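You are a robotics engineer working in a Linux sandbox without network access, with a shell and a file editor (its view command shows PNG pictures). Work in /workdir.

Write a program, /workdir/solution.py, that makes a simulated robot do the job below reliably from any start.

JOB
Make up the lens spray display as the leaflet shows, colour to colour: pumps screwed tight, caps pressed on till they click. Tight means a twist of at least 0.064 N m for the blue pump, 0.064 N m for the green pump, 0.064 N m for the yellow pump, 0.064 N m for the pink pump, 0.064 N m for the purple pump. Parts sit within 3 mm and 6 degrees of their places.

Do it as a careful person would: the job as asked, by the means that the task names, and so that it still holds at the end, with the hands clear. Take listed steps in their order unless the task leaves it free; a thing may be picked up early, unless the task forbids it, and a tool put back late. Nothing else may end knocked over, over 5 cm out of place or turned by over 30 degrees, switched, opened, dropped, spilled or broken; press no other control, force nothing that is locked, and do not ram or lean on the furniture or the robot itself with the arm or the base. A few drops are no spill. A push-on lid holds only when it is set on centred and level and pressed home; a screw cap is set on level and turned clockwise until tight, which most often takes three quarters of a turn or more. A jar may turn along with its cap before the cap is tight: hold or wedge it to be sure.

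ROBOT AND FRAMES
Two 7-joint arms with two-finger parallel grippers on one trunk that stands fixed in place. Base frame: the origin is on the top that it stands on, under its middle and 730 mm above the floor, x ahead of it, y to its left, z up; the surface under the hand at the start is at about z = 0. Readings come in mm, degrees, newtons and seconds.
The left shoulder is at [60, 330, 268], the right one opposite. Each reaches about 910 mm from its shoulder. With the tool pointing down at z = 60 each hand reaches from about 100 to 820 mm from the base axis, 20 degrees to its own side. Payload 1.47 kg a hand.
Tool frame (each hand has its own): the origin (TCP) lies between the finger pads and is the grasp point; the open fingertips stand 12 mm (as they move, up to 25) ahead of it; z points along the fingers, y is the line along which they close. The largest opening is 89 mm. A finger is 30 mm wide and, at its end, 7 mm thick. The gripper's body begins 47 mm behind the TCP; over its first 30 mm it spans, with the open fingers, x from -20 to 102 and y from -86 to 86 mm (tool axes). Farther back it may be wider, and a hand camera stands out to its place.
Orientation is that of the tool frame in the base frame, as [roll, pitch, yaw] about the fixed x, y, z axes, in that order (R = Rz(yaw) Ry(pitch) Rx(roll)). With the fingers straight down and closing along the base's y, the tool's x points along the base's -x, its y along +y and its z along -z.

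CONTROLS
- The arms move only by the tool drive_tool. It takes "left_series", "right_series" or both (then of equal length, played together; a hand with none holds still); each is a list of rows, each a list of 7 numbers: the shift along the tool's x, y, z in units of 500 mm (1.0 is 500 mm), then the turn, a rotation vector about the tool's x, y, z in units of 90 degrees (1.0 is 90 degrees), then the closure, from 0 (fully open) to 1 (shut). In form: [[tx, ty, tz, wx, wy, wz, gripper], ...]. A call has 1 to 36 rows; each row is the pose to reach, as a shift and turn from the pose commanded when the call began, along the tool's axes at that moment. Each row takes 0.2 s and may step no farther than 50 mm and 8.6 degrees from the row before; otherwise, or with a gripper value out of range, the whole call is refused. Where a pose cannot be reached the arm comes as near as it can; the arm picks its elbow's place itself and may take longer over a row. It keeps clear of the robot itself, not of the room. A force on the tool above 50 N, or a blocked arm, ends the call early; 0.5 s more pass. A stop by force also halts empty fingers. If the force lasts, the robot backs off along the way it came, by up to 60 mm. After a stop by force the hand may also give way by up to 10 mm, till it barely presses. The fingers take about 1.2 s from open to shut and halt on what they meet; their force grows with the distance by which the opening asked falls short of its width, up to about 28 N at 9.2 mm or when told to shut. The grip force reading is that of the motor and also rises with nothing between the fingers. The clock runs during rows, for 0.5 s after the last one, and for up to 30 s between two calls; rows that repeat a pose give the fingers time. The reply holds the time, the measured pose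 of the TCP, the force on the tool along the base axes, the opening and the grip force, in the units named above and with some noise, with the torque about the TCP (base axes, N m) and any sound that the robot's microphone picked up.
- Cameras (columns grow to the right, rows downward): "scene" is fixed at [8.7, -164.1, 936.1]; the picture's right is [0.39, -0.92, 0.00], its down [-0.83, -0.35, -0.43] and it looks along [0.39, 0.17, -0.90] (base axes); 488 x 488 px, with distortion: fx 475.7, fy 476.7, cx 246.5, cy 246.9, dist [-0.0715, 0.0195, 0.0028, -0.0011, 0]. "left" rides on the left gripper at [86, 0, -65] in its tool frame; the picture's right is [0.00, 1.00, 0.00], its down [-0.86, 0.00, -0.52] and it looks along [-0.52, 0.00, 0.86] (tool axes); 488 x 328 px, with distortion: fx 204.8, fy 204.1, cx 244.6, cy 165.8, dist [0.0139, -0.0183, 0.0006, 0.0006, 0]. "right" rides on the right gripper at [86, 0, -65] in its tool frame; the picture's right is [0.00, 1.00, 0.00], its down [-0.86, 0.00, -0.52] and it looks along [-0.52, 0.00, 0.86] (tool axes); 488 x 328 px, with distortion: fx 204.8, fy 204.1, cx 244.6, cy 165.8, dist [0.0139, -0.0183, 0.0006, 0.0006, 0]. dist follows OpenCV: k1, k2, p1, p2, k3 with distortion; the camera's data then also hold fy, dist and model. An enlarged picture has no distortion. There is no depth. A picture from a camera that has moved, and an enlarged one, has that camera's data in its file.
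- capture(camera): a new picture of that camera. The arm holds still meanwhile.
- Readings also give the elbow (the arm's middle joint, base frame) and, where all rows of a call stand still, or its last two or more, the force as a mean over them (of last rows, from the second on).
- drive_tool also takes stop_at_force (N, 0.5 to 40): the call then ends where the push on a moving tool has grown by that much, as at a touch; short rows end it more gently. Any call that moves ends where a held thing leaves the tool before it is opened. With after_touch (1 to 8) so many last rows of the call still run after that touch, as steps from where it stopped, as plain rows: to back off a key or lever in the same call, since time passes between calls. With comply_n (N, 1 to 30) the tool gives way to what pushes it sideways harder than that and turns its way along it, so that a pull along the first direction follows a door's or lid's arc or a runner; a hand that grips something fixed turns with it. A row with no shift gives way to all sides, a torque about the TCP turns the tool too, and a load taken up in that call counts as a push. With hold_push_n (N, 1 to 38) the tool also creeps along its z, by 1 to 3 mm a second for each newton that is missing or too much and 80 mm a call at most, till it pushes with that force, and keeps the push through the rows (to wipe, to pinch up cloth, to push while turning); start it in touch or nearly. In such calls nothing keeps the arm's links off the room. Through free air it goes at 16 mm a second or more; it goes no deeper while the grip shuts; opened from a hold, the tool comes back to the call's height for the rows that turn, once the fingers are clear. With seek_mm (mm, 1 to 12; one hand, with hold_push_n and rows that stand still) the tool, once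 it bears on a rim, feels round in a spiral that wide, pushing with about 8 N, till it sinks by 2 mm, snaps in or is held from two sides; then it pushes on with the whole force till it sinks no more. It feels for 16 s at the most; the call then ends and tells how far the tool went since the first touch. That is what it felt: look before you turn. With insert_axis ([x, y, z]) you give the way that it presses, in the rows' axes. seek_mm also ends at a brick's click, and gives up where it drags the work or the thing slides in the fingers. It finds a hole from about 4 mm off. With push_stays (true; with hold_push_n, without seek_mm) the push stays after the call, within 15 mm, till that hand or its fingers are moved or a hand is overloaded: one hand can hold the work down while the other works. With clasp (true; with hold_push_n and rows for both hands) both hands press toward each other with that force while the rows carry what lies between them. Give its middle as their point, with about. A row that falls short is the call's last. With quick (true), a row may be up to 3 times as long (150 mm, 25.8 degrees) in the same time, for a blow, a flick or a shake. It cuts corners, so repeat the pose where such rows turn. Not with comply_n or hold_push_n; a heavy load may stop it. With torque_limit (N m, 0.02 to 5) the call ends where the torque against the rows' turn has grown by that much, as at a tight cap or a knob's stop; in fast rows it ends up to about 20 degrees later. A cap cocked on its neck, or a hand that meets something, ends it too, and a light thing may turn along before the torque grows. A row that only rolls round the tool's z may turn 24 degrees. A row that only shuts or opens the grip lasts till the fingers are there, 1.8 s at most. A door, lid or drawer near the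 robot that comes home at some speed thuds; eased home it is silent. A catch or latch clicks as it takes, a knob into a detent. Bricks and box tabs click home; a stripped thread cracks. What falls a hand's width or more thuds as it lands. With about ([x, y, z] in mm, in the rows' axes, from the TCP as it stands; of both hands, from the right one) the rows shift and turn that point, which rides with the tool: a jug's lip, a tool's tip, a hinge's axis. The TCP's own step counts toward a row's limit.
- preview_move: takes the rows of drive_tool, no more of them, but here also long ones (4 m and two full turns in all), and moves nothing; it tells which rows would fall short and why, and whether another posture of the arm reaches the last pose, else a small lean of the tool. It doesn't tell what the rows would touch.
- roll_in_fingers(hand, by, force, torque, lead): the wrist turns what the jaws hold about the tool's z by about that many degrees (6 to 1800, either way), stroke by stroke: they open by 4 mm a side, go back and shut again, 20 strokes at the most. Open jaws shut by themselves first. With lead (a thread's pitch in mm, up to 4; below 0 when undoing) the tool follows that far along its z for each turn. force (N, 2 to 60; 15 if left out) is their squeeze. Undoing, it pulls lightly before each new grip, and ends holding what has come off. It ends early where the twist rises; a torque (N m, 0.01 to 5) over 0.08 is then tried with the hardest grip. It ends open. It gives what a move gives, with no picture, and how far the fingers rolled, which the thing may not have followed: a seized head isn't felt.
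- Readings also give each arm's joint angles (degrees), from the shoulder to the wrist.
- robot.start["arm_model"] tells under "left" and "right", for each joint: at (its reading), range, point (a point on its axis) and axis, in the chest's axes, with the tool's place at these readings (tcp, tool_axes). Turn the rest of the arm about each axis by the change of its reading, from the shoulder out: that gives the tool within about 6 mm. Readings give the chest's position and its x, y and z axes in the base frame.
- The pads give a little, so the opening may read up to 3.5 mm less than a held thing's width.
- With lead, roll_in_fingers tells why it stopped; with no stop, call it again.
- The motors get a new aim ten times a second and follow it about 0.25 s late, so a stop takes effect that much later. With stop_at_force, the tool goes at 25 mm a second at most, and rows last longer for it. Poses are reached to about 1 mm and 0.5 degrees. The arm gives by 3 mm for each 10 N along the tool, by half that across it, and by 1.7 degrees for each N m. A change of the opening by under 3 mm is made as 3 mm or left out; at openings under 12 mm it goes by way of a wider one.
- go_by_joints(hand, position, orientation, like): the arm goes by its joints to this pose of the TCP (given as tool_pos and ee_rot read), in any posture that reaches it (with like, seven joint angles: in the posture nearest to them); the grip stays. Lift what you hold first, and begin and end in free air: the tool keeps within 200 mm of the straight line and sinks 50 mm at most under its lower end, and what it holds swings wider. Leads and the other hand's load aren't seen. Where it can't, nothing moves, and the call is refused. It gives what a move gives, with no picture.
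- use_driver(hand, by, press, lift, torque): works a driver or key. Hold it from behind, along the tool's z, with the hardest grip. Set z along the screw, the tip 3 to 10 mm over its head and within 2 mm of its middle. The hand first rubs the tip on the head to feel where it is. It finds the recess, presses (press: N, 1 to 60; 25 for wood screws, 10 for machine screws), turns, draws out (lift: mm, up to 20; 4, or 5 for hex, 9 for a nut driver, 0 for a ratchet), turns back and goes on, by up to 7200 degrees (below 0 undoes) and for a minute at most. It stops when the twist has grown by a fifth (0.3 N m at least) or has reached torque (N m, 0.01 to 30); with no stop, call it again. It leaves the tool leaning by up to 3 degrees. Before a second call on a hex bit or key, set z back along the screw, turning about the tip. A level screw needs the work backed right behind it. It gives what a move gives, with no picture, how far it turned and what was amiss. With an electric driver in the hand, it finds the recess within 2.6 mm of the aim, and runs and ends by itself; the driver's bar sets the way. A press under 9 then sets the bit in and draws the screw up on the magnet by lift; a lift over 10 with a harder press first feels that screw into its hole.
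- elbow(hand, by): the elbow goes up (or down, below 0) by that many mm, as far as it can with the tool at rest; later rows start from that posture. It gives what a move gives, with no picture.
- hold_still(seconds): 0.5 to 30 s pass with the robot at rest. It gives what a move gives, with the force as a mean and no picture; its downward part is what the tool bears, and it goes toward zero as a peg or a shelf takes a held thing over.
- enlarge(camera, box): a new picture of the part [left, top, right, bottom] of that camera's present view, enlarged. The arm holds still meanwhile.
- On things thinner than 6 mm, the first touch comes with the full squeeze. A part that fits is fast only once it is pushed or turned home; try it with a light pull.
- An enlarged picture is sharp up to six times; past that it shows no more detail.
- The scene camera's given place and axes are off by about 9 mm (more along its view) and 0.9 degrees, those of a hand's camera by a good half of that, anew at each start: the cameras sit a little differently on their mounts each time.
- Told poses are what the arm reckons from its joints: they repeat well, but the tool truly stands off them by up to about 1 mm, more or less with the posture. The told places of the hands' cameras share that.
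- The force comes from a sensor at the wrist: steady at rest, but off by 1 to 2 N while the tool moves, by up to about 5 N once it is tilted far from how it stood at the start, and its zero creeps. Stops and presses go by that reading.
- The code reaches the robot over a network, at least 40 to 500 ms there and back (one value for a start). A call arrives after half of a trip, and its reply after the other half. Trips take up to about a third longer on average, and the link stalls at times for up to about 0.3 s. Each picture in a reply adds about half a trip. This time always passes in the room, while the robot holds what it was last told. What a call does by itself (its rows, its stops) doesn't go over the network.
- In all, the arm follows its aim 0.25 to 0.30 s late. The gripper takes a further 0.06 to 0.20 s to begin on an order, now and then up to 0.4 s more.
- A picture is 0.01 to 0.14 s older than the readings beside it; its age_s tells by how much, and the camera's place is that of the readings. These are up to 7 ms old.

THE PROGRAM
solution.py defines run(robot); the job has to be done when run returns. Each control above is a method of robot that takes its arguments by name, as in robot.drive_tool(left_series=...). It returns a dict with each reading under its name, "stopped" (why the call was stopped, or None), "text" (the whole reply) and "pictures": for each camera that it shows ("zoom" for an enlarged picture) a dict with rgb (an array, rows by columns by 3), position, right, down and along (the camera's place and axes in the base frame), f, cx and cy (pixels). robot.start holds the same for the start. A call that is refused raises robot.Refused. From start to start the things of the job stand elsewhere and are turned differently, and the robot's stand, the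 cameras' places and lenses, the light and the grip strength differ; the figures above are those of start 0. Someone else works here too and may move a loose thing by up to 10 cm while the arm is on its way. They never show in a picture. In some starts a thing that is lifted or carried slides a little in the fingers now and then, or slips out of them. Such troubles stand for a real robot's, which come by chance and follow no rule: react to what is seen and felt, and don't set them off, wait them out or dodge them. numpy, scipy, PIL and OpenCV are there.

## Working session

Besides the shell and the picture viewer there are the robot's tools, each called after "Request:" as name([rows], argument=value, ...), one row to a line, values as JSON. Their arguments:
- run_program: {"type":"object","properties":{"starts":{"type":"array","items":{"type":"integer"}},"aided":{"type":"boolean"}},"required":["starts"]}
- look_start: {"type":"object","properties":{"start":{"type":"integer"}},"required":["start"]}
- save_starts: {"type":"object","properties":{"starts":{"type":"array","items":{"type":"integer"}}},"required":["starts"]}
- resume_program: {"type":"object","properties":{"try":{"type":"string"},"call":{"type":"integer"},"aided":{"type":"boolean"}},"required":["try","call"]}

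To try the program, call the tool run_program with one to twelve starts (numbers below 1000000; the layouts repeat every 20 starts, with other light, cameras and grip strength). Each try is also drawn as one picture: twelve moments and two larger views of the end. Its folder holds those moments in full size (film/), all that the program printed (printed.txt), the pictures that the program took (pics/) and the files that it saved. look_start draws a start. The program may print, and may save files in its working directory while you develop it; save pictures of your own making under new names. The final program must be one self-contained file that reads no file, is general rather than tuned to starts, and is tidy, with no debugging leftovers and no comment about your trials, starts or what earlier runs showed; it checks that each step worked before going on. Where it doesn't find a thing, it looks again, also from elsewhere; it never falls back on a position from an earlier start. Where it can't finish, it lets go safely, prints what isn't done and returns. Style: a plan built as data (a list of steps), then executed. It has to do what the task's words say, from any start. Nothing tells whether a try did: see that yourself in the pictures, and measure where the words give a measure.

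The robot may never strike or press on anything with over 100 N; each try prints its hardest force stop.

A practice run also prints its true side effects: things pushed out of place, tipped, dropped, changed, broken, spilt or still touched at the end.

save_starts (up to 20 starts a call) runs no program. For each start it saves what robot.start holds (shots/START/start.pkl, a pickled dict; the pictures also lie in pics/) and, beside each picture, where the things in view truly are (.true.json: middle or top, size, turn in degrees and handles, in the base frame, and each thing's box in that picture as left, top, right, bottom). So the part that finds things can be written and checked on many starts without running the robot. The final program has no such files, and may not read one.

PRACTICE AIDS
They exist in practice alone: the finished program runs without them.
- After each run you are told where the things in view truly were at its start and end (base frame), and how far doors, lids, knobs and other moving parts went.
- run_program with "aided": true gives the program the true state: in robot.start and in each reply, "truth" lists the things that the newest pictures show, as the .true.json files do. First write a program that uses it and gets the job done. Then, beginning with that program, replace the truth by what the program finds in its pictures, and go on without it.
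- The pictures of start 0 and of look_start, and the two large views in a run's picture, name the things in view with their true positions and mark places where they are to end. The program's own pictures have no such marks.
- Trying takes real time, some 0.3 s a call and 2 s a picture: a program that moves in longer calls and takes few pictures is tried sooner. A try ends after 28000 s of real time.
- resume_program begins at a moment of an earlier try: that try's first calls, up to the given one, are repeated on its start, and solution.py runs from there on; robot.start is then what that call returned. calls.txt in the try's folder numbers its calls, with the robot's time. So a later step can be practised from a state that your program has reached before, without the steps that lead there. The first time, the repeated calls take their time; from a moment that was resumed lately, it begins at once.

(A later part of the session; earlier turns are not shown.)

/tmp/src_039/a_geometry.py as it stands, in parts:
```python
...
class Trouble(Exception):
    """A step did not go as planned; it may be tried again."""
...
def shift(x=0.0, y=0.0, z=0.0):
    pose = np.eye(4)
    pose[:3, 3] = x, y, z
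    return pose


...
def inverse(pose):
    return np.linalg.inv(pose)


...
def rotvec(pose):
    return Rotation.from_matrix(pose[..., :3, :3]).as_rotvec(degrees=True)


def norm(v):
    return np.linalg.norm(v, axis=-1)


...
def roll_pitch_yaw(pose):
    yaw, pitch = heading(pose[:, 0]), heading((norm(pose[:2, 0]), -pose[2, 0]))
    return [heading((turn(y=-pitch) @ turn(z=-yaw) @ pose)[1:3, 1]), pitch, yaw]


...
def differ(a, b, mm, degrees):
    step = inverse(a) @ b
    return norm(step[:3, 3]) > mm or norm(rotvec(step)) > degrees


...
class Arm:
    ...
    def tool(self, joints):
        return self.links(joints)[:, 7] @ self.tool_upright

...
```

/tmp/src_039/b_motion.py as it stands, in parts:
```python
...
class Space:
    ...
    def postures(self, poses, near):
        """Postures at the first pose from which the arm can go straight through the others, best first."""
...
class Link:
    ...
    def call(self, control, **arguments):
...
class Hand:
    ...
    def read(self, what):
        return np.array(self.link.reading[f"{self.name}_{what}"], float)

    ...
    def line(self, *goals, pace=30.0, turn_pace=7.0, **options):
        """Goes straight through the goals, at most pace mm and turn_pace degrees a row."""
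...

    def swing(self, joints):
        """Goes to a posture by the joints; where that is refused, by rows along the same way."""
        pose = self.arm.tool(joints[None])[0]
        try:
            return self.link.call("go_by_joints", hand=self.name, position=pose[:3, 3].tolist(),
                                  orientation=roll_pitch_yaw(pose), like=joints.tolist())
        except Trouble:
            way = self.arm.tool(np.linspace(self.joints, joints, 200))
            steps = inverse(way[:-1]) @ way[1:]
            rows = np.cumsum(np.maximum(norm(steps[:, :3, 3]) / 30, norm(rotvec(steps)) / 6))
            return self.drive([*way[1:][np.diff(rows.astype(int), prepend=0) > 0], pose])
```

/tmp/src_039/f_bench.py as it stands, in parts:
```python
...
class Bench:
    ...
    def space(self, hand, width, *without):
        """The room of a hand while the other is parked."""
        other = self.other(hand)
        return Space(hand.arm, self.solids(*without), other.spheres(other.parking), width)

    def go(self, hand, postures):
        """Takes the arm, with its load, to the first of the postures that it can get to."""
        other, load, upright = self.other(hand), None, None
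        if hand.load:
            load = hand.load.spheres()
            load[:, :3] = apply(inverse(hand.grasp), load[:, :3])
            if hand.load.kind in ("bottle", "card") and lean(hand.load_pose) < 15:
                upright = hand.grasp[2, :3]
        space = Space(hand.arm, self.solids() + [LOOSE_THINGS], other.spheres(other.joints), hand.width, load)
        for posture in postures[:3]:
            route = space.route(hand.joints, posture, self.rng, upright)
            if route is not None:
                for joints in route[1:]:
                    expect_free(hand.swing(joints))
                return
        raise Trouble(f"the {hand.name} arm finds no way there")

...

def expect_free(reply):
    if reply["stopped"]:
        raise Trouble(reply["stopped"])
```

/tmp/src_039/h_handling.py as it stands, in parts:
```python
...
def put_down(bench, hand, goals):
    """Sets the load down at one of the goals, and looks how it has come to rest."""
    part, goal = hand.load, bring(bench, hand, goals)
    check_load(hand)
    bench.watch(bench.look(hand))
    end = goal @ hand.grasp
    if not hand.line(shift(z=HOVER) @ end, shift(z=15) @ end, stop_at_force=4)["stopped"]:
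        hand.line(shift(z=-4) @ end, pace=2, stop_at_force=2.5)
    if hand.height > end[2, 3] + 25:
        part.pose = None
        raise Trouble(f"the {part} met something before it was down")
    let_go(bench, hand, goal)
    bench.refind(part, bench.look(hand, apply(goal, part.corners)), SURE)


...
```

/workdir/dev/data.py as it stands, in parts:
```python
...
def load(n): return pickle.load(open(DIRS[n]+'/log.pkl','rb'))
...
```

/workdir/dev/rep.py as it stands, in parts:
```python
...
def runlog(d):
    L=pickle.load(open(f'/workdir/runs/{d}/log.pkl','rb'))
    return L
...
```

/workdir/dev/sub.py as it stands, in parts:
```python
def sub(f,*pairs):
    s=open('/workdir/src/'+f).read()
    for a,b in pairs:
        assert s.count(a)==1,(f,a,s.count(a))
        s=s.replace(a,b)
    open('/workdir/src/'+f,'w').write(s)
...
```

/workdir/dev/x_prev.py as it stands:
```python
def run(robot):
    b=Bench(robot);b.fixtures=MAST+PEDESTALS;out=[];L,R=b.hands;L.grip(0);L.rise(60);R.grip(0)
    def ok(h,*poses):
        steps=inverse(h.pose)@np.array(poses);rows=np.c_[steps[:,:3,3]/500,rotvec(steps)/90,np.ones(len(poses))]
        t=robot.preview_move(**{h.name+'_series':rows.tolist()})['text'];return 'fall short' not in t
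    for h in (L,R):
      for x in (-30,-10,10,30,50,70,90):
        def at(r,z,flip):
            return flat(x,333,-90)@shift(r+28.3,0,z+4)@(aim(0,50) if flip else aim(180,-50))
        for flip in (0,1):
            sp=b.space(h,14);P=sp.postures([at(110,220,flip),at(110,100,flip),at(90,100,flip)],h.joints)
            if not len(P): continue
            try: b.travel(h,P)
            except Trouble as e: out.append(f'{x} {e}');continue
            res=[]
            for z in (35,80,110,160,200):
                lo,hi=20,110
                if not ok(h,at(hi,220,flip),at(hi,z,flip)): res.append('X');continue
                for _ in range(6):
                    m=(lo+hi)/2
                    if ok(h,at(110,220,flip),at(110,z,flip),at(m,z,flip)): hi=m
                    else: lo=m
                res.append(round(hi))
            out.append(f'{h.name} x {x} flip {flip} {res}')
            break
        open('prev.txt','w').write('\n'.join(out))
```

```bash
cd /workdir; cat src/i_steps.py src/j_plan.py
```

```text
# ---------------------------------------------------------------- the steps

TIGHT_TWIST = 0.11      # N m
SCREW_OPENING = 32.0
SCREW_HOLDS = 36.0, 30.5    # the TCP's first and least height over the shoulder
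CARD_ASIDES = (0, 0), (0, 0), (0, 0.8), (0, -0.8), (1, 0), (-1.5, 0), (0, 1.5), (0, -1.5)
CARD_OPENING = 36.0
CARD_PLAY = 7.0


def survey(bench, *_):
    """Looks the table over with both hands, sets the cameras right and finds everything."""
    for hand in bench.hands:
        if hand.height < 310:
            hand.rise(320 - hand.height)
    bench.park(bench.hands[1])
    views = [view for more in bench.tour() for view in more]
    bench.move(bench.block, calibrate(views))
    for thing in (bench.holder, bench.card):
        score, pose = bench.find(thing, views)
        if score < LIKELY:
            raise Trouble(f"the {thing} is not found")
        thing.pose, thing.lost = pose, False
    bench.stand.pose = flat(*bench.card.pose[:2, 3], heading(bench.card.pose[:, 0]))
    leaflets = find_leaflets(views)
    if not leaflets:
        raise Trouble("the leaflet is not found")
    bench.fixtures = MAST + PEDESTALS + [solid for pose in leaflets for solid in Thing("leaflet").solids(pose)]
    bench.fixtures = bench.fixtures + find_clutter(views, bench.solids(), leaflets)
    bench.surveyed = True
    for part in bench.parts.values():
        bench.refind(part, views)


def clear_round_block(bench, *_):
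    """Lays aside the parts that the fingers can get at now, but could not once the display stands."""
    seated = [solid for part in bench.parts.values() for solid in part.solids(bench.block.pose @ seat_of(part))]
    for part in bench.parts.values():
        if part.kind != "bottle" and not part.lost and norm(part.pose[:3, 3] - bench.block.pose[:3, 3]) < 220:
            others = bench.solids(bench.holder, *bench.parts.values())
            if not len(pick_costs(others + seated, part, AMPLE_GAP)[0]):
                lay_aside(bench, part, AMPLE_GAP)


def place(bench, part, insist):
    """Fetches a part and lowers it into its seat; gives the hand, which still holds it, its pose and what was heard."""
    hand = fetch(bench, part, spins(part, bench.block.pose @ seat_of(part)), insist)
    return hand, *insert(bench, hand)


def seat_bottle(bench, bottle, insist):
    hand, pose, _ = place(bench, bottle, insist)
    let_go(bench, hand, pose)
    bench.put_on_block(bottle)
    views = bench.look(hand, apply(bottle.pose, bottle.corners))
    if not is_seated(bench, views, sight_block(bench, hand, views), bottle):
        bench.take_off_block(bottle)
        raise Trouble(f"the {bottle} does not sit in its pocket")


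def fit_pump(bench, pump, insist):
    if bench.parts["bottle", pump.colour] not in bench.done:
        raise Trouble("its bottle is not in its pocket")
    if not pump.base:
        hand, pose, _ = place(bench, pump, insist)
        let_go(bench, hand, pose)
        bench.put_on_block(pump)
    screw(bench, pump)


def screwing_stroke(bench, pump):
    """A hand, its posture over the pump and the turn that it has room for from there."""
    low = bench.block.pose @ POCKETS[pump.colour] @ shift(z=SHOULDER + SCREW_HOLDS[1] - 1)
    options = []
    for hand in bench.nearer_first(low):
        space, arm = bench.space(hand, SCREW_OPENING, pump), hand.arm
        clockwise = np.sign(arm.axes[6] @ arm.tool_upright[:3, 2])
        for posture in [p for yaw in (0, 180) for p in space.postures(down_to(low @ aim(yaw)), hand.joints)[:1]]:
            postures = np.tile(posture, (65, 1))
            postures[:, 6] = clockwise * np.arange(-160, 161, 5)
            free = (space.hand_gap(shift(z=-HOVER) @ arm.tool(postures)) > 3) & (space.link_gap(postures) > 0)
            runs = np.flatnonzero(np.diff(np.r_[0, free, 0])).reshape(-1, 2)
            options += [(5.0 * (end - first - 1), hand, postures[first]) for first, end in runs]
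        if max([angle for angle, *_ in options], default=0) >= 120:
            break
    angle, hand, posture = max(options, key=lambda option: option[0], default=(0, None, None))
    if angle < 30:
        raise Trouble(f"there is no room to turn the {pump}")
    return hand, posture, angle


def stands_down(bench, hand, pump):
    """Whether the collar of a pump between the open fingers is seen to be down on its bottle."""
    views = bench.look(hand, apply(pump.pose, pump.corners))
    score, height = offset_from(bench, views, sight_block(bench, hand, views), pump)
    return score > UNLIKELY and height < 2.5


def screw(bench, pump):
    """Turns a pump that stands on its bottle clockwise till it is down and twice holds the twist asked."""
    hand, posture, stroke = screwing_stroke(bench, pump)
    hand.grip(SCREW_OPENING)
    bench.travel(hand, [posture])
    yaw, before, home = heading(hand.pose[:, 0]) + 180, bench.block.pose, POCKETS[pump.colour] @ shift(z=SHOULDER)
    foot = (sight_block(bench, hand, bench.look(hand, apply(pump.pose, pump.corners))) @ home)[:3, 3]
    if differ(before, bench.block.pose, 10, 5):
        raise Trouble("the block is not where it was")
    pump.pose = bench.block.pose @ home
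    hold, turned, stops = SCREW_HOLDS[0], 0.0, 0
    while turned < 1500 and stops < 4:
        start = shift(*foot + (0, 0, hold)) @ aim(yaw)
        expect_free(hand.line(shift(z=max(0, hand.height - start[2, 3])) @ start, start, stop_at_force=5))
        hand.grip(0)
        if not fills(pump, hand):
            hand.grip(SCREW_OPENING)
            bench.take_off_block(pump)
            raise Trouble(f"the {pump} is not on its bottle")
        wrist = hand.joints[6]
        angle, pace = (min(stroke, 60), 6) if stops else (stroke, 12)
        stopped = hand.roll(angle, pace, hold_push_n=4, torque_limit=TIGHT_TWIST)["stopped"]
        angle, hold = abs(hand.joints[6] - wrist), max(SCREW_HOLDS[1], hand.height - foot[2])
        hand.grip(SCREW_OPENING)
        if stopped and "torque" not in stopped:
            raise Trouble(stopped)
        turned, stops = turned + angle, (stops * (angle < 45) + 1) * bool(stopped)
        if stops > 1 and (turned > 640 or stands_down(bench, hand, pump)):
            return expect_free(hand.rise(HOVER))
        hand.roll(-angle, 24)
    raise Trouble(f"the {pump} does not come down tight")


def press_cap(bench, cap, insist):
    """Presses a cap on till it clicks. From then on it is never taken again, as that would lift its bottle."""
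    if bench.parts["pump", cap.colour] not in bench.done:
        raise Trouble("its pump is not screwed on")
    hand, pose, heard = place(bench, cap, insist)
    for force in (10, 14, 20):
        if "snap" not in heard:
            heard += hand.rise(-10, pace=1, stop_at_force=force)["text"]
    if "snap" not in heard:
        raise Trouble(f"the {cap} does not click")
    bench.put_on_block(cap)
    bench.done.add(cap)
    let_go(bench, hand, pose)


def put_holder_back(bench, *_):
    home = bench.holder_home
    if home is not None and differ(home, bench.holder.pose, 5, 3) and not slide_holder(bench, home):
        raise Trouble("no hand can get at the holder")


def square_card(hand, pose):
    """Presses the card's edge on the block's top at this pose. That levels it in the fingers and tells how
    high it hangs in them."""
    end = pose @ hand.grasp
    hand.line(shift(z=max(0, hand.height - end[2, 3])) @ end, shift(z=25) @ end, stop_at_force=4)
    stopped = hand.line(shift(z=-10) @ end, pace=2, stop_at_force=10)["stopped"]
    check_load(hand)
    if not stopped or hand.height > end[2, 3] + 25:
        raise Trouble("the card does not come down on the block")
    hand.grasp = shift(z=hand.height - end[2, 3]) @ hand.grasp


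def sight_card(hand, view):
    """Notes where the card's corner is seen to be."""
    guesses = [hand.load_pose @ shift(x, y) for x, y in product(np.arange(-26, 26, 0.5), np.arange(-3, 3.1, 0.5))]
    score, pose = match([view], card_corner(), guesses, (1, 1, 0, 0, 0, 0), give=0.7)
    if score > SURE:
        hand.grasp = inverse(pose) @ hand.pose


def enter_slot(bench, hand):
    """Leads the card into the slot, the corner that the camera sees first; gives its pose there."""
    def tipped(pose, height):
        return pose @ shift(100, 0, height) @ turn(y=2.5) @ shift(-100) @ hand.grasp

    if hand.grasp[0, 0] < 0:
        hand.grasp = turn(z=180) @ hand.grasp
    goal = hang_over_seat(bench, hand)
    for aside in CARD_ASIDES:
        square_card(hand, bench.block.pose @ shift(0, -9, SLOT_DEPTH) @ goal)
        hand.line(shift(z=10) @ hand.pose, tipped(bench.block.pose @ goal, SLOT_DEPTH + 7), pace=8)
        views = bench.look(hand, apply(hand.load_pose, np.c_[oblong(64, 64, 100), np.zeros(4)]))
        sight_card(hand, views[1])
        pose = sight_block(bench, hand, views) @ goal @ shift(*aside)
        floor = pose @ hand.grasp
        entry = tipped(pose, SLOT_DEPTH + 5), tipped(pose, SLOT_DEPTH - 4)
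        if not hand.line(*entry, pace=1, stop_at_force=2.5)["stopped"]:
            hand.line(tipped(pose, 8), shift(z=3) @ floor, shift(z=-5) @ floor, pace=2.5, stop_at_force=3.5)
        check_load(hand)
        if hand.height < floor[2, 3] + 3:
            return bench.block.pose @ goal
        hand.rise(floor[2, 3] + SLOT_DEPTH + 25 - hand.height, pace=8)
    raise Trouble("the card does not go into the slot")


def leave_upright(hand):
    """The slot has play, so the fingers open only a little and leave the card balanced on its edge."""
    hand.grip(CARD_PLAY)
    for height, pace in ((1, 0.2), (35, 4), (HOVER - 36, 30)):
        expect_free(hand.rise(height, pace=pace))


def slot_card(bench, card, insist):
    hand = fetch(bench, card, spins(card, bench.block.pose @ SLOT), insist)
    bench.move(card, enter_slot(bench, hand))
    bench.put_on_block(card)
    hand.load = None
    leave_upright(hand)


def right_card(bench, *_):
    """Looks from above whether the card stands upright in the slot, and sets it so if it leans."""
    card = bench.card
    way = card.base and best_way(bench, card, card.pose[None], LEAST_GAP)
    if not way:
        raise Trouble("the card is not in the slot")
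    hand = way.hand
    bench.travel(hand, reaching(bench, hand, card, card.pose @ way.grasp))
    for _ in range(3):
        hand.grip(CARD_OPENING)
        views = bench.look(hand, apply(card.pose, card.corners))
        upright = sight_block(bench, hand, views) @ inverse(bench.block.pose) @ card.pose
        guesses = [upright @ turn(x=angle) for angle in np.arange(-5, 5.1, 0.25)]
        score, pose = match(views, CARD_TOP, guesses, (0, 0, 0, 2, 0, 0.3), give=1.2)
        if score > UNLIKELY and lean(pose) < 1.3:
            return
        expect_free(hand.line(*down_to(upright @ way.grasp), stop_at_force=4))
        hand.grip(0)
        leave_upright(hand)
    raise Trouble("the card does not stand upright")


def inspect(bench, *_):
    """Looks at the display from in front, to see that all is still where it was put."""
    block = bench.block.pose
    for hand, aside in product(bench.nearer_first(block), (0, 80, -80)):
        eye = lookout(*apply(block, (aside, -190, 350)), heading(block[:, 1]), 10)
        postures = bench.space(hand, FULL_OPENING).postures([eye], hand.joints)
        if len(postures) and not hand.load:
            hand.grip(FULL_OPENING)
            bench.travel(hand, postures)
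            views = bench.look(hand, apply(block @ SLOT, bench.card.corners * (1.2, 30, 1)))
            seen = sight_block(bench, hand, views)
            for part in bench.riders(bench.block):
                if part.kind in ("cap", "card") and not is_seated(bench, views, seen, part):
                    raise Trouble(f"the {part} is not seen in its place")
            return
    raise Trouble("no hand gets in front of the display")


def withdraw(bench, *_):
    for hand in bench.hands:
        if hand.load:
            unload(bench, hand)
        bench.park(hand)


# ---------------------------------------------------------------- the plan

MOST_TRIES = 8
MOST_SEARCHES = 3


@dataclass
class Step:
    """Steps of one stage may be done in any order."""
    stage: int
    action: object
    part: Thing = None
    tries: int = 0
    trouble: str = "it was not tried"

    def __str__(self):
        return self.action.__name__.replace("_", " ") + (f" ({self.part})" if self.part else "")

    @property
    def subject(self):
        return self.part or self.action


def make_plan(bench):
    return [Step(1, survey),
            Step(2, clear_round_block),
            *[Step(3, seat_bottle, bench.parts["bottle", colour]) for colour in COLOURS],
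            *[Step(4, fit_pump, bench.parts["pump", colour]) for colour in COLOURS],
            *[Step(5, press_cap, bench.parts["cap", colour]) for colour in COLOURS],
            Step(6, put_holder_back),
            Step(7, slot_card, bench.card),
            Step(8, right_card),
            Step(9, inspect),
            Step(10, withdraw)]


def recover(bench):
    """After a trouble: gets the hands up and, but for the card, empty."""
    for hand in bench.hands:
        part = hand.load
        if part and not fills(part, hand):
            hand.load, part.pose, part.lost = None, None, True
        if not hand.load and hand.closure > 0.99:
            hand.grip(hand.width + 10)
        if hand.height < (235 if part is bench.card else 165):
            hand.rise(HOVER)
    for hand in bench.hands:
        if hand.load and hand.load is not bench.card:
            unload(bench, hand)


def execute(bench, plan):
    """Does the steps stage by stage; one that meets trouble goes to the end of its stage."""
    troubled = False
    while pending := [step for step in plan if step.subject not in bench.done and step.tries < MOST_TRIES]:
        step = min(pending, key=lambda step: (step.stage, step.tries))
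        if step.stage > 1 and not bench.surveyed:
            break
        step.tries += 1
        try:
            if troubled:
                recover(bench)
            wanted = [thing for thing in bench.things if thing.lost
                      and thing.searches < (MOST_SEARCHES if thing in (step.part, bench.block) else 1)]
            if bench.surveyed and wanted:
                bench.search(wanted)
            step.action(bench, step.part, step.tries > 1)
            bench.done.add(step.subject)
            troubled = False
        except Trouble as trouble:
            step.trouble, troubled = str(trouble), True


def run(robot):
    bench = Bench(robot)
    plan = make_plan(bench)
    execute(bench, plan)
    undone = [step for step in plan if step.subject not in bench.done]
    for step in undone:
        print(f"Not done: {step}, since {step.trouble}.")
    if not undone:
        print("The display is made up.")
```

```bash
cd /workdir; cat dev/fake.py; cat dev/dry.py; cat dev/build.sh; cat /tmp/t3.py /tmp/t4.py
```

```text
import pickle,sys,numpy as np,copy
class Fake:
    class Refused(Exception): pass
    def __init__(s,g,start):
        s.g=g;s.start=start;s.r={k:v for k,v in start.items() if k not in('pictures','arm_model')}
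        s.arm={h:g['Arm'](start['arm_model'][h],g['shift'](*start['chest position'])) for h in('left','right')}
        s.r['t']=0;s.r['text']='';s.r['stopped']=None
    def set(s,h,q):
        T=s.arm[h].tool(np.array([q]))[0];s.r[h+'_joint angles']=list(q);s.r[h+'_tool_pos']=list(T[:3,3]);s.r[h+'_ee_rot']=list(s.g['Rotation'].from_matrix(T[:3,:3]).as_euler('xyz',degrees=True))
    def go_by_joints(s,hand,position,orientation,like):
        s.r['t']+=1+abs(np.array(like)-s.r[hand+'_joint angles']).max()/60;s.set(hand,like);return dict(s.r)
    def drive_tool(s,**k):
        g=s.g
        for h in('left','right'):
            if h+'_series' in k:
                q=np.array([s.r[h+'_joint angles']]);T0=s.arm[h].tool(q)[0];prev=np.eye(4)
                assert len(k[h+'_series'])<=36
                for row in k[h+'_series']:
                    D=g['shift'](*np.array(row[:3])*500)@g['turn'](*np.array(row[3:6])*90);st=g['inverse'](prev)@D;prev=D
                    assert g['norm'](st[:3,3])<=50 and (g['norm'](g['rotvec'](st))<=8.6 or g['norm'](g['rotvec'](st)[:2])<1e-6)
                    q,ok=s.arm[h].solve(T0@D,q,rounds=4);s.r['t']+=.2
                s.set(h,q[0]);s.r[h+'_gripper_width']=89*(1-row[6])
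        s.r['t']+=.7;return dict(s.r)
    def capture(s,**k):
        sys.path.insert(0,'.');from truth import truth
        return {'truth':list(truth(2).values())}
    def enlarge(s,**k): return {}
    def hold_still(s,**k): return dict(s.r)
    def roll_in_fingers(s,**k): return dict(s.r)
if __name__=='__main__':
    g={};exec(open('solution.py').read(),g)
    st=pickle.load(open('shots/2/start.pkl','rb'))
    if len(sys.argv)>1: st.update(pickle.load(open(sys.argv[1],'rb'))[int(sys.argv[2])][2])
    g['save']=lambda:0
    g['run'](Fake(g,st))
"""planner dry run on the surveyed layouts: kinematic fake robot, no pictures"""
exec(open("/workdir/dev/off.py").read());import warnings;warnings.simplefilter("ignore")
from fake import Fake
import copy
WORLD=pickle.load(open('/workdir/dev/world.pkl','rb'))
V='-v' in sys.argv
def dry(n,world=None,tag=None):
    th,cl=world or WORLD[n];st=copy.deepcopy({k:v for k,v in load(n)[0][2].items() if k!='pictures'});F=Fake(globals(),st);state={'turn':0,'w':0};notes=[]
    d0=F.drive_tool
    def drive(**k):
        h='left' if 'left_series' in k else 'right';F.r['stopped']=None;F.r['text']='heard: snap'
        if 'torque_limit' in k:
            state['turn']+=k[h+'_series'][-1][5]*90
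        if 'hold_push_n' in k and 'torque_limit' in k and state['turn']>750: F.r['stopped']='torque';k[h+'_series']=k[h+'_series'][:1]
        d0(**k)
        F.r[h+'_gripper_width']=max(F.r[h+'_gripper_width'],state['w']);r=dict(F.r);F.r['stopped']=None;return r
    F.drive_tool=drive
    B=Bench(F);g=globals()
    def survey_(b,*_):
        for hand in b.hands:
            if hand.pose[2,3]<310: hand.rise(320-hand.pose[2,3])
            hand.mount=shift(86,0,-65);hand.mount[:3,:3]=np.transpose([[0,1,0],[-.855,0,-.519],[-.519,0,.855]])
        b.park(b.hands[1]);list(b.tour())
        b.fixtures=MAST+PEDESTALS+[(*s[:2],False) for s in cl]
        for k,c,p in th:
            if k=='leaflet': b.fixtures=b.fixtures+Thing(k).solids(p)
            else:
                t=b.parts.get((k,c)) or getattr(b,k);t.pose,t.lost=p,False
        b.stand.pose=shift(z=-3)@b.card.pose
        b.surveyed=True
    Bench.look=lambda *a:[];Bench.enlarge=lambda *a:0;Bench.refind=lambda *a:1;Bench.watch=lambda *a:0
    g['sight_block']=lambda b,h,v:b.block.pose;g['offset_from']=lambda *a:(1,0)
    g['enter_slot']=lambda b,h:b.block.pose@hang_over_seat(b,h);g['match']=lambda *a,**k:(1,shift())
    def wrapf(name,pre=None,post=None):
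        f=g.setdefault('_o_'+name,g[name])
        def w(*a,**k):
            pre and pre(*a);r=f(*a,**k);post and post(r,*a);return r
        w.__name__=name;g[name]=w
    def lam(T): return round(float(np.degrees(np.arccos(np.clip(-T[2,2],-1,1)))))
    def pre_take(b,way,t,*o):
        state['w']=GRIPS[t.kind].width;P=t.pose@way.grasp;Q=way.goal@way.grasp
        gap=lambda T:round(float(b.space(way.hand,state['w']+6,t).hand_gap([T])[0]),1)
        if V or gap(P)<4 or gap(Q)<4 or lam(Q)>65 or (t.kind!='pump' and lam(P)>30): notes.append(f'{t}:{way.hand.name[0]} {lam(P)}/{lam(Q)} g{gap(P)}/{gap(Q)}')
    wrapf('take',pre_take)
    wrapf('lay_aside',None,lambda r,b,p,*a:r and notes.append(f'ASIDE {p}'))
    wrapf('slide_holder',lambda b,goal:notes.append(f'SLIDE {(goal-b.holder.pose)[:2,3].round()}'))
    def post_stroke(r,b,p):
        state['w']=23;state['turn']=0
        if r[2]<200 or V: notes.append(f'stroke {p} {r[2]}')
    wrapf('screwing_stroke',None,post_stroke)
    plan=make_plan(B);plan[0].action=survey_
    for s in plan:
        def mk(f,s):
            def a(*x):
                try: f(*x)
                except Trouble as e: notes.append(f'!{s}: {e}');raise
            a.__name__=f.__name__;return a
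        s.action=mk(s.action,s)
    t0=time.time();execute(B,plan);un=[s for s in plan if s.subject not in B.done]
    print(tag or n,f'cpu {time.time()-t0:.0f} sim {F.r["t"]:.0f}','UNDONE '+str([f'{s}: {s.trouble}' for s in un]) if un else 'ok','|','; '.join(notes)[:900],flush=True)

POOL={k:np.array([apply(p,(0,0,-7*(k=='pump')))[:2] for th,_ in WORLD.values() for kk,c,p in th if kk==k]) for k in('bottle','pump','cap')}
MIN={'bottle':dict(bottle=57,cap=51,pump=52,block=39,holder=36,stand=50,leaflet=25,clutter=25,mast=125,ped=90),
     'cap':dict(bottle=51,cap=41,pump=46,block=26,holder=25,stand=36,leaflet=35,clutter=28,mast=90,ped=95),
     'pump':dict(bottle=52,cap=46,pump=57,block=31,holder=13,stand=40,leaflet=8,clutter=45,mast=110,ped=120)}
def synth(seed):
    r=np.random.default_rng(seed);n=list(WORLD)[seed%len(WORLD)];th,cl=WORLD[n]
    card=[p for k,c,p in th if k=='card'][0]
    out=[(k,c,shift(z=-3)@card if k=='stand' else p) for k,c,p in th if k not in POOL]
    d2=lambda S,q:min(norm(np.maximum(abs(apply(inverse(s[0]),(*q,s[0][2,3]))[:2])-s[1][:2],0)) for s in S)
    for k in POOL:
        for c in COLOURS:
            while True:
                q=POOL[k][r.integers(len(POOL[k]))]+r.normal(0,25,2);M=MIN[k]
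                if q[0]<30 or q[0]>580 or abs(q[1])>375 or norm(q)<M['mast'] or norm(abs(q)-(73,333))<M['ped'] or d2(cl,q)<M['clutter']: continue
                p=flat(*q,r.uniform(0,360))
                if k=='pump': p=p@shift(7,0,COLLAR_RADIUS)@turn(y=90)
                ok=True
                for k2,c2,p2 in out:
                    if k2 in POOL: ok&=norm(q-apply(p2,(0,0,-7*(k2=='pump')))[:2])>M[k2]
                    elif k2=='leaflet': l=apply(inverse(p2),(*q,0));ok&=l[1]<-M[k2]-14*(k=='pump') or abs(l[0])>255
                    elif k2!='card': ok&=d2(Thing(k2).solids(p2)[1:2] if k2=='leaflet' else Thing(k2).solids(p2),q)>M[k2]
                if not ok: continue
                S=[s for k2,c2,p2 in out for s in Thing(k2).solids(p2)]+[(*s[:2],False) for s in cl]
                sp=np.array([(0,0,z,rad) for z,rad in ([(z,1.5) for z in range(-48,0,4)]+[(8,11.4),(20,7.5),(27,7.5)] if k=='pump' else [(14,20 if k=='bottle' else 10)])],float)
                if Space(None,[(shift(z=100)@s[0],*s[1:]) for s in S],NO_ARM,0).room_gap(apply(shift(z=100)@p,sp[:,:3])[None],sp[:,3])[0]>2: break
            out.append((k,c,p))
    return n,(out,cl)
if __name__=='__main__':
    A=[int(a) for a in sys.argv[1:] if a.isdigit()]
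    if '-s' in sys.argv:
        for seed in (range(*A) if '-r' in sys.argv else A):
            n,w=synth(seed);dry(n,w,f's{seed}')
    else:
        for n in A or WORLD: dry(n)
cd /workdir; cat src/[a-z]_*.py dev/trace.py > solution.py; [ -n "$1" ] && echo "$1" >> solution.py; python3 -c "exec(open('solution.py').read())"
exec(open('/workdir/dev/rep.py').read())
np.set_printoptions(precision=0,suppress=True)
def P(r,h):
    T=shift(*r[h+'_tool_pos']);T[:3,:3]=Rotation.from_euler('xyz',r[h+'_ee_rot'],degrees=True).as_matrix();return T
L=runlog('039_start141')
for j in (63,64,66): print(j,L[j][1]['like'] and np.array(L[j][1]['like']),np.array(L[j][1]['position']))
for j,p in ((65,63),(67,65)):
    T=P(L[p][2],'left')
    print(j,[ (T@shift(*np.array(r[:3])*500))[:3,3] for r in L[j][1]['left_series']])
# how often do refusals occur, and does the arm end in the planned posture
n=bad=tot=0;rows=[]
for d in sorted(os.path.basename(p) for p in glob.glob('/workdir/runs/03[3489]_*')):
    L=runlog(d)
    for j,(a,k,r) in enumerate(L):
        if a=='go_by_joints':
            tot+=1;h=k['hand']
            if isinstance(r,str):
                n+=1;r2=L[j+1][2]
                if isinstance(r2,str): rows.append((d,j,'R',r2[:80]));continue
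                e=abs(np.array(r2[h+'_joint angles'])-k['like']).max();nxt=L[j+2][0] if j+2<len(L) else ''
                rows.append((d,j,'ref',round(e),nxt,r[27:70]))
            else:
                e=abs(np.array(r[h+'_joint angles'])-k['like']).max()
                if e>15: rows.append((d,j,'OFF',round(e),L[j+1][0] if j+1<len(L) else ''))
print(tot,n)
from collections import Counter
print(Counter((r[2],r[3]>15,r[3]>40,r[4]=='go_by_joints') for r in rows if r[2]!='R'))
print(Counter(r[5] for r in rows if r[2]=='ref'))
exec(open('/workdir/dev/rep.py').read())
np.set_printoptions(precision=0,suppress=True)
out=[]
for d in sorted(os.path.basename(p) for p in glob.glob('/workdir/runs/03[3489]_*')):
    L=runlog(d);st=L[0][2];chest=shift(*st["chest position"]);chest[:3,:3]=np.transpose(st["chest axes"])
    A={h:Arm(st['arm_model'][h],chest) for h in HANDS};last=st
    for j,(a,k,r) in enumerate(L):
        if a=='go_by_joints':
            h=k['hand'];q0=np.array(last[h+'_joint angles']);q1=np.array(k['like']);Q=np.linspace(q0,q1,41);W=A[h].tool(Q)[:,:3,3]
            u=W[-1]-W[0];t=np.clip((W-W[0])@u/max(u@u,1e-6),0,1);dev=norm(W-W[0]-t[:,None]*u).max();sink=min(W[0,2],W[-1,2])-W[:,2].min()
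            oh='right' if h=='left' else 'left'
            S=Space(A[h],MAST+PEDESTALS,NO_ARM,60);lg=S.link_gap(Q).min();hg=S.hand_gap(A[h].tool(Q)).min()
            dt=None if isinstance(r,str) else r['t']-last['t']
            out.append((isinstance(r,str),dev,sink,abs(q1-q0).max(),lg,hg,W[:,2].min(),dt or 0,d,j,q0,q1,h))
        if not isinstance(r,str) and 'left_tool_pos' in r: last=r
pickle.dump(out,open('/tmp/gbj.pkl','wb'))
ok=[o for o in out if not o[0]];ref=[o for o in out if o[0]]
X=np.array([o[1:8] for o in ok]);print('ok pct',np.percentile(X,[0,1,50,95,99,100],axis=0))
print('ok sink>30',sum(X[:,1]>30),'>50',sum(X[:,1]>50),'dev>150',sum(X[:,0]>150),'dev>200',sum(X[:,0]>200))
for o in sorted(ref,key=lambda o:o[2]): print(np.array(o[1:7]),o[8][-8:],o[9],o[12][0],o[10],o[11]) if o[2]<50 and o[1]<200 else 0
print(len(ref),sum(o[2]>=50 for o in ref),sum(o[1]>=200 for o in ref))
```

```bash
cd /workdir; cat > /tmp/t5.py <<'E'
exec(open('/workdir/dev/rep.py').read())
np.set_printoptions(precision=0,suppress=True,linewidth=200)
out=pickle.load(open('/tmp/gbj.pkl','rb'))
ref=[o for o in out if o[0]]
print(len(out),len(ref))
for o in sorted(ref,key=lambda o:-o[2]): print(np.array(o[1:7]),o[8][-8:],o[9],o[12][0])
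ok=[o for o in out if not o[0]]
X=np.array([o[1:8] for o in ok])
print('ok sink>30',sum(X[:,1]>30),'>50',sum(X[:,1]>50),'dev>150',sum(X[:,0]>150),'dev>200',sum(X[:,0]>200),'either',sum((X[:,1]>30)|(X[:,0]>150)))
L=runlog(ref[0][8]);print(L[ref[0][9]][2])
print(Counter(runlog(d)[j][2][:200] for d,j in [(o[8],o[9]) for o in ref[::6]]))
E
python3 /tmp/t5.py
```

```text
3279 65
[ 91.  76. 112.  32.  40.  89.] start141 74 l
[ 79.  60. 101.  32.  40. 113.] start141 66 l
[ 65.  38.  63.  32.  40. 167.] start141 64 l
[ 29.  21.  61.  32.  40. 184.] start141 72 l
[ 48.  12. 151.  32.  40. 160.] _start73 259 l
[ 79.  10. 207.   6.  33. 163.] start111 246 l
[ 20.   6. 132.  32.  40. 168.] start111 388 r
[ 34.   4. 170.  32.  40. 167.] _start75 349 l
[ 25.   1. 212.  32.  21. 131.] _start91 370 l
[ 18.   1. 110.  32.  40. 128.] start103 356 l
[  9.   0. 117.  32.  40. 183.] _start78 142 l
[ 18.   0. 165.  32.  40. 130.] _start78 286 l
[ 32.   0. 181.  28.  40. 131.] _start83 282 l
[ 30.   0. 266.  32.  40. 130.] start110 180 r
[ 15.   0. 167.  32.  31. 131.] _start79 334 r
[ 31.   0. 277.  32.  40. 130.] _start72 146 r
[117.   0. 318.  32.  40. 129.] _start72 188 r
[ 37.   0. 248.   8.  40. 128.] _start72 282 l
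[ 15.   0. 186.  32.  40. 131.] _start74 179 l
[ 72.   0. 198.   9.  20. 130.] _start75 241 r
[366.   0. 277.  32.  40. 132.] _start77 135 l
[ 63.   0. 257.  11.  40. 133.] _start77 287 r
[104.   0. 234. -37.  40. 134.] _start83 133 r
[ 11.   0. 292.   9.  40. 131.] _start83 177 l
[ 10.   0. 211.  32.  40. 131.] _start83 220 l
[ 52.   0. 125.   8.  -2. 170.] _start84 112 l
[ 11.   0. 220.  32.  40. 130.] _start84 184 l
[ 32.   0. 192.  32.  40. 131.] _start84 226 l
[ 41.   0.  88.  32.  22. 135.] _start85 419 l
[  6.   0. 177.  32.  40. 135.] _start86 179 l
[ 51.   0. 213.  12.  40. 130.] _start87 315 l
[ 55.   0.  91.  11.  40. 132.] _start89 340 l
[  7.   0.  28.   1.  -0. 209.] _start91 149 l
[ 18.   0.  47.  -1.  -1. 209.] _start91 170 l
[ 20.   0.  45.   1.  -1. 209.] _start91 191 l
[ 10.   0.  37.   2.   1. 209.] _start91 212 l
[ 12.   0.  32.  -2.  -0. 209.] _start91 233 l
[  5.   0.  23.   1.  -1. 209.] _start91 255 l
[ 33.   0. 276.  32.  40. 129.] _start92 134 r
[126.   0. 320.  32.  40. 130.] _start92 176 r
[ 42.   0. 260.  13.  40. 127.] _start92 270 l
[ 95.   0. 195.  32.  40. 131.] _start92 399 l
[372.   0. 275.  32.  40. 131.] _start97 136 l
[266.   0. 111.  32.  40. 130.] _start97 267 r
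[ 67.   0. 258.  12.  40. 133.] _start97 309 r
[ 29.   0. 145.   5.  15. 130.] start100 217 l
[ 13.   0. 203.  24.  40. 130.] start101 267 r
[ 45.   0. 105.  32.  40. 130.] start103 152 l
[ 65.   0. 258.  10.  40. 134.] start117 305 r
[ 13.   0.  38.   0.   0. 207.] start131 100 l
[  1.   0.   7.  15.   2. 200.] start131 137 l
[ 10.   0. 122.  32.  33. 130.] start131 417 l
[ 74.   0. 198.   7.  19. 129.] _start95 245 r
[289.   0. 102.  27.  40. 130.] _start95 335 l
[293.   0. 122.  32.  40. 205.] _start95 337 l
[ 11.   0. 221.  32.  40. 130.] start104 176 l
[ 37.   0. 185.  32.  40. 133.] start104 292 l
[ 14.   0. 198.  32.  40. 132.] start105 260 r
[122.   0.  89.  32.  40. 132.] start106 335 r
[ 53.   0.  91.  13.  40. 133.] start109 343 l
[ 54.   0. 226.  32.  40. 135.] start110 135 r
[124.   0. 321.  32.  40. 130.] start112 179 r
[ 45.   0. 260.  11.  40. 127.] start112 275 l
[ 15.   0. 186.  32.  40. 132.] start114 178 l
[ 13.   0. 207.  24.  40. 129.] start141 311 r
ok sink>30 63 >50 13 dev>150 39 dev>200 5 either 102
go_by_joints was refused: it found no way there; nothing moved
Counter({'go_by_joints was refused: it found no way there; nothing moved': 11})
```

```bash
cd /workdir; cat > /tmp/e1.py <<'E'
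exec(open('/workdir/dev/sub.py').read())
s=open('/workdir/src/b_motion.py').read()
i=s.index('    def swing(self, joints):')
s=s[:i]+'''    def swing(self, start, end, halvings=3):
        """Goes by the joints from one posture to another, and tells whether the arm has come into it.

        A way that is refused, or that bulges so far that the robot might choose another, is taken half by half;
        a small piece that is still refused is played as rows."""
        way = self.arm.tool(np.linspace(start, end, 100))
        places, reply = way[:, :3, 3], None
        chord = np.linspace(places[0], places[-1], len(places))
        if not halvings or (norm(places - chord).max() < 150 and places[:, 2].min() > chord[:, 2].min() - 30):
            with suppress(Trouble):
                reply = self.link.call("go_by_joints", hand=self.name, position=places[-1].tolist(),
                                       orientation=roll_pitch_yaw(way[-1]), like=end.tolist())
        if reply is None and halvings:
            middle = (start + end) / 2
            return self.swing(start, middle, halvings - 1) and self.swing(middle, end, halvings - 1)
        if reply is None:
            steps = inverse(way[:-1]) @ way[1:]
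            rows = np.cumsum(np.maximum(norm(steps[:, :3, 3]) / 25, norm(rotvec(steps)) / 5))
            reply = self.line(*way[1:][np.diff(rows.astype(int), prepend=0) > 0], way[-1])
        expect_free(reply)
        return abs(self.joints - end).max() < 12


def expect_free(reply):
    if reply["stopped"]:
        raise Trouble(reply["stopped"])
'''
open('/workdir/src/b_motion.py','w').write(s)
sub('a_geometry.py',('from collections import Counter\n','from collections import Counter\nfrom contextlib import suppress\n'))
sub('f_bench.py',('''        for posture in postures[:3]:
            route = space.route(hand.joints, posture, self.rng, upright)
            if route is not None:
                for joints in route[1:]:
                    expect_free(hand.swing(joints))
                return
''','''        for _ in range(6):
            routes = (space.route(hand.joints, posture, self.rng, upright) for posture in postures[:3])
            route = next((route for route in routes if route is not None), None)
            if route is None:
                break
            followed = all(hand.swing(start, end) for start, end in zip(route, route[1:]))
            if followed or not differ(hand.pose, hand.arm.tool(route)[-1], 5, 2):
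                return
'''),('''        """Takes the arm, with its load, to the first of the postures that it can get to."""''',
'''        """Takes the arm, with its load, to the first of the postures that it can get to. Where the arm
        leaves its route, a new one is planned from there."""'''),
('''

def expect_free(reply):
    if reply["stopped"]:
        raise Trouble(reply["stopped"])
''',''))
sub('h_handling.py',('hand.line(shift(z=-4) @ end, pace=2, stop_at_force=2.5)','hand.line(shift(z=-12) @ end, pace=2, stop_at_force=2.5)'))
sub('i_steps.py',('hand.line(shift(z=-10) @ end, pace=2, stop_at_force=10)','hand.line(shift(z=-22) @ end, pace=2, stop_at_force=10)'))
E
python3 /tmp/e1.py; tail -5 src/f_bench.py; cat src/[a-z]_*.py | awk 'length>121'; cat dev/trace.py; sh dev/build.sh; python3 /tmp/t3.py | tail -3
```

```text
                least = SURE if thing.searches < 2 else LIKELY
                if len(views) > 3:
                    self.refind(thing, views, least, least)
            if not any(thing.lost for thing in lost):
                break


# ================= development trace
import pickle,time,traceback
np.set_printoptions(precision=1,suppress=True,linewidth=250)
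LOG=[];NOTES=[];PR=[];TR=[];TRUTH={};NOW=[0]
def T(*a): TR.append(f'{len(LOG)+1:4d} {NOW[0]:6.1f} '+' '.join(f'{x:.2f}' if isinstance(x,(float,np.floating)) else str(x) for x in a))
def P(*a): T(*a);print(TR[-1][:110]) if len(PR)<6 else 0;PR.append(0)
def six(D): return np.r_[D[:3,3],rotvec(D)]
_call=Link.call
def _c(self,control,**k):
    if NOW[0]>LIMIT or len(LOG)>1500 or time.process_time()-C0>CPU: raise SystemError('limit')
    try: r=_call(self,control,**k)
    except Trouble as e: LOG.append((control,k,str(e)));T('REFUSED',str(e)[:200]);raise
    LOG.append((control,k,{a:({c:{x:y for x,y in p.items() if x!='rgb'} for c,p in b.items()} if a=='pictures' else b) for a,b in r.items()}))
    NOW[0]=r.get('t',NOW[0])
    for t in r.get('truth',[]): TRUTH[t['name']]=t
    if 'left_tool_pos' in r:
        h=k.get('hand') or ('left' if 'left_series' in k else 'right')
        extra=[l for l in r['text'].split('\n') if not l.startswith(('left_','right_','chest','t:')) and 'joints allow' not in l]
        if extra or 'hold_push_n' in k or 'stop_at_force' in k: T('   ',h[0],control[:5],{a:b for a,b in k.items() if 'series' not in a and a not in('position','orientation','like','insert_axis','hand')},np.array(r[h+'_tool_pos']),'w',r[h+'_gripper_width'],'F',np.array(r[h+'_contact_force']),'M',r[h+'_moment'],[e[:150] for e in extra])
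    return r
Link.call=_c
def _wrap(owner,name,pre=None,post=None):
    f=owner[name] if isinstance(owner,dict) else getattr(owner,name)
    def w(*a,**k):
        s=pre(*a) if pre else None
        r=f(*a,**k)
        if post: post(r,s,*a)
        return r
    w.__name__=name
    if isinstance(owner,dict): owner[name]=w
    else: setattr(owner,name,w)
G_=globals()
def err(t,pose=None):
    pose=t.pose if pose is None else pose
    n={'block':'counter block','card':'header card','holder':'pump holder'}.get(t.kind,str(t))
    if n not in TRUTH or pose is None: return ''
    return 'err '+str(apply(pose,[0,0,dict(bottle=38.5,pump=-7.25,cap=12,block=14,card=80,holder=28)[t.kind]])-TRUTH[n]['centre'])+f' tilt {lean(pose):.0f}/{TRUTH[n]["tilt"]}'
lam=lambda Q:round(float(np.degrees(np.arccos(np.clip(-Q[2,2],-1,1)))))
_wrap(G_,'take',lambda b,w,t,*o:T('TAKE',t,w.hand.name,'lean',lam(t.pose@w.grasp),lam(w.goal@w.grasp),'at',t.pose[:3,3]),lambda r,s,b,w,t,*o:T('  gripped',w.hand.width,six(inverse(w.grasp)@w.hand.grasp)))
def _rf(r,s,b,t,v,*a):
    d=six(inverse(s)@t.pose) if s is not None and t.pose is not None else np.zeros(6)
    if not a or r<.4 or abs(d[:3]).max()>2.5: (P if s is not None and (t.lost or abs(d[:3]).max()>10) else T)('  refind' if not a else '  watch',t,r,len(v),d,'LOST'*int(t.lost),err(t))
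_wrap(Bench,'refind',lambda b,t,*a:t.pose,_rf)
def _ih(r,s,v,p,tool,g,sol):
    NOTES.append(dict(i=len(LOG),n=4,kind=p.kind,colour=p.colour,tool=tool,grasp=g,solids=sol))
    (T if r is g else P)('  in hand',p,'same' if r is g else six(inverse(r)@g),err(p,tool@inverse(r)))
_wrap(G_,'match_in_hand',None,_ih)
_wrap(G_,'sight_block',None,lambda r,s,b,h,v:T('  sight',six(inverse(b.block.pose)@r)))
_wrap(G_,'offset_from',None,lambda r,s,b,v,bp,p:T('  offset',p,r[0],r[1],TRUTH.get(str(p),{}).get('centre'),TRUTH.get(str(p),{}).get('tilt')))
_wrap(G_,'unload',lambda b,h:P('unload',h.load))
_wrap(G_,'lay_aside',None,lambda r,s,b,p,*a:r and P('laid aside',p))
_wrap(G_,'slide_holder',lambda b,g:P('slide',(g-b.holder.pose)[:2,3]))
_wrap(G_,'screwing_stroke',None,lambda r,s,b,p:T('SCREW',p,r[0].name,r[2]))
_wrap(Bench,'search',lambda b,w:P('search',[str(t) for t in w]))
_wrap(G_,'recover',lambda b:T('recover'))
_plan=make_plan
def make_plan(b):
    plan=_plan(b)
    def mk(f,s):
        def a(*x):
            T('STEP',s,s.tries)
            try: f(*x)
            except Trouble as e: (T if 'hard to get' in str(e) else P)('!!',s,':',e);raise
            finally: _save()
        a.__name__=f.__name__;return a
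    for s in plan: s.action=mk(s.action,s)
    return [s for s in plan if s.stage<=LAST]
LIMIT=2000;LAST=99;CPU=450;C0=time.process_time()
def _save(): open('trace.txt','w').write('\n'.join(TR)+'\n')
_run=run
def run(robot):
    t0=time.process_time()
    try: _run(robot)
    except SystemError: print('LIMIT')
    except Exception: print(traceback.format_exc()[-900:])
    finally:
        seeks=sum('seek_mm' in k for _,k,_ in LOG);print('calls',len(LOG),'t',NOW[0],'cpu',round(time.process_time()-t0),'seeks',seeks)
        _save();pickle.dump(NOTES,open('notes.pkl','wb'));pickle.dump([('start',{},{a:b for a,b in robot.start.items() if a!='pictures'})]+LOG,open('log.pkl','wb'))
_wrap(G_,'square_card',lambda h,p:h.grasp,lambda r,s,h,p:T('  squared',six(h.grasp@inverse(s)),TRUTH.get('header card')))
_wrap(G_,'sight_card',lambda h,v:h.grasp,lambda r,s,h,v:T('  corner',six(s@inverse(h.grasp)),err(h.load,h.load_pose)))
_wrap(G_,'leave_upright',None,lambda r,s,h:T('  left',h.width))
_wrap(G_,'match',None,lambda r,s,v,e,*a:e is CARD_TOP and P('  top',r[0],lean(r[1]),TRUTH.get('header card',{}).get('tilt')))
3279 65
Counter({('ref', True, False, False): 25, ('ref', True, True, False): 19, ('ref', False, False, True): 8, ('OFF', True, False, False): 7, ('ref', False, False, False): 5, ('ref', True, False, True): 5, ('ref', True, True, True): 3, ('OFF', False, False, False): 2})
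Counter({'t found no way there; nothing moved': 65})
```

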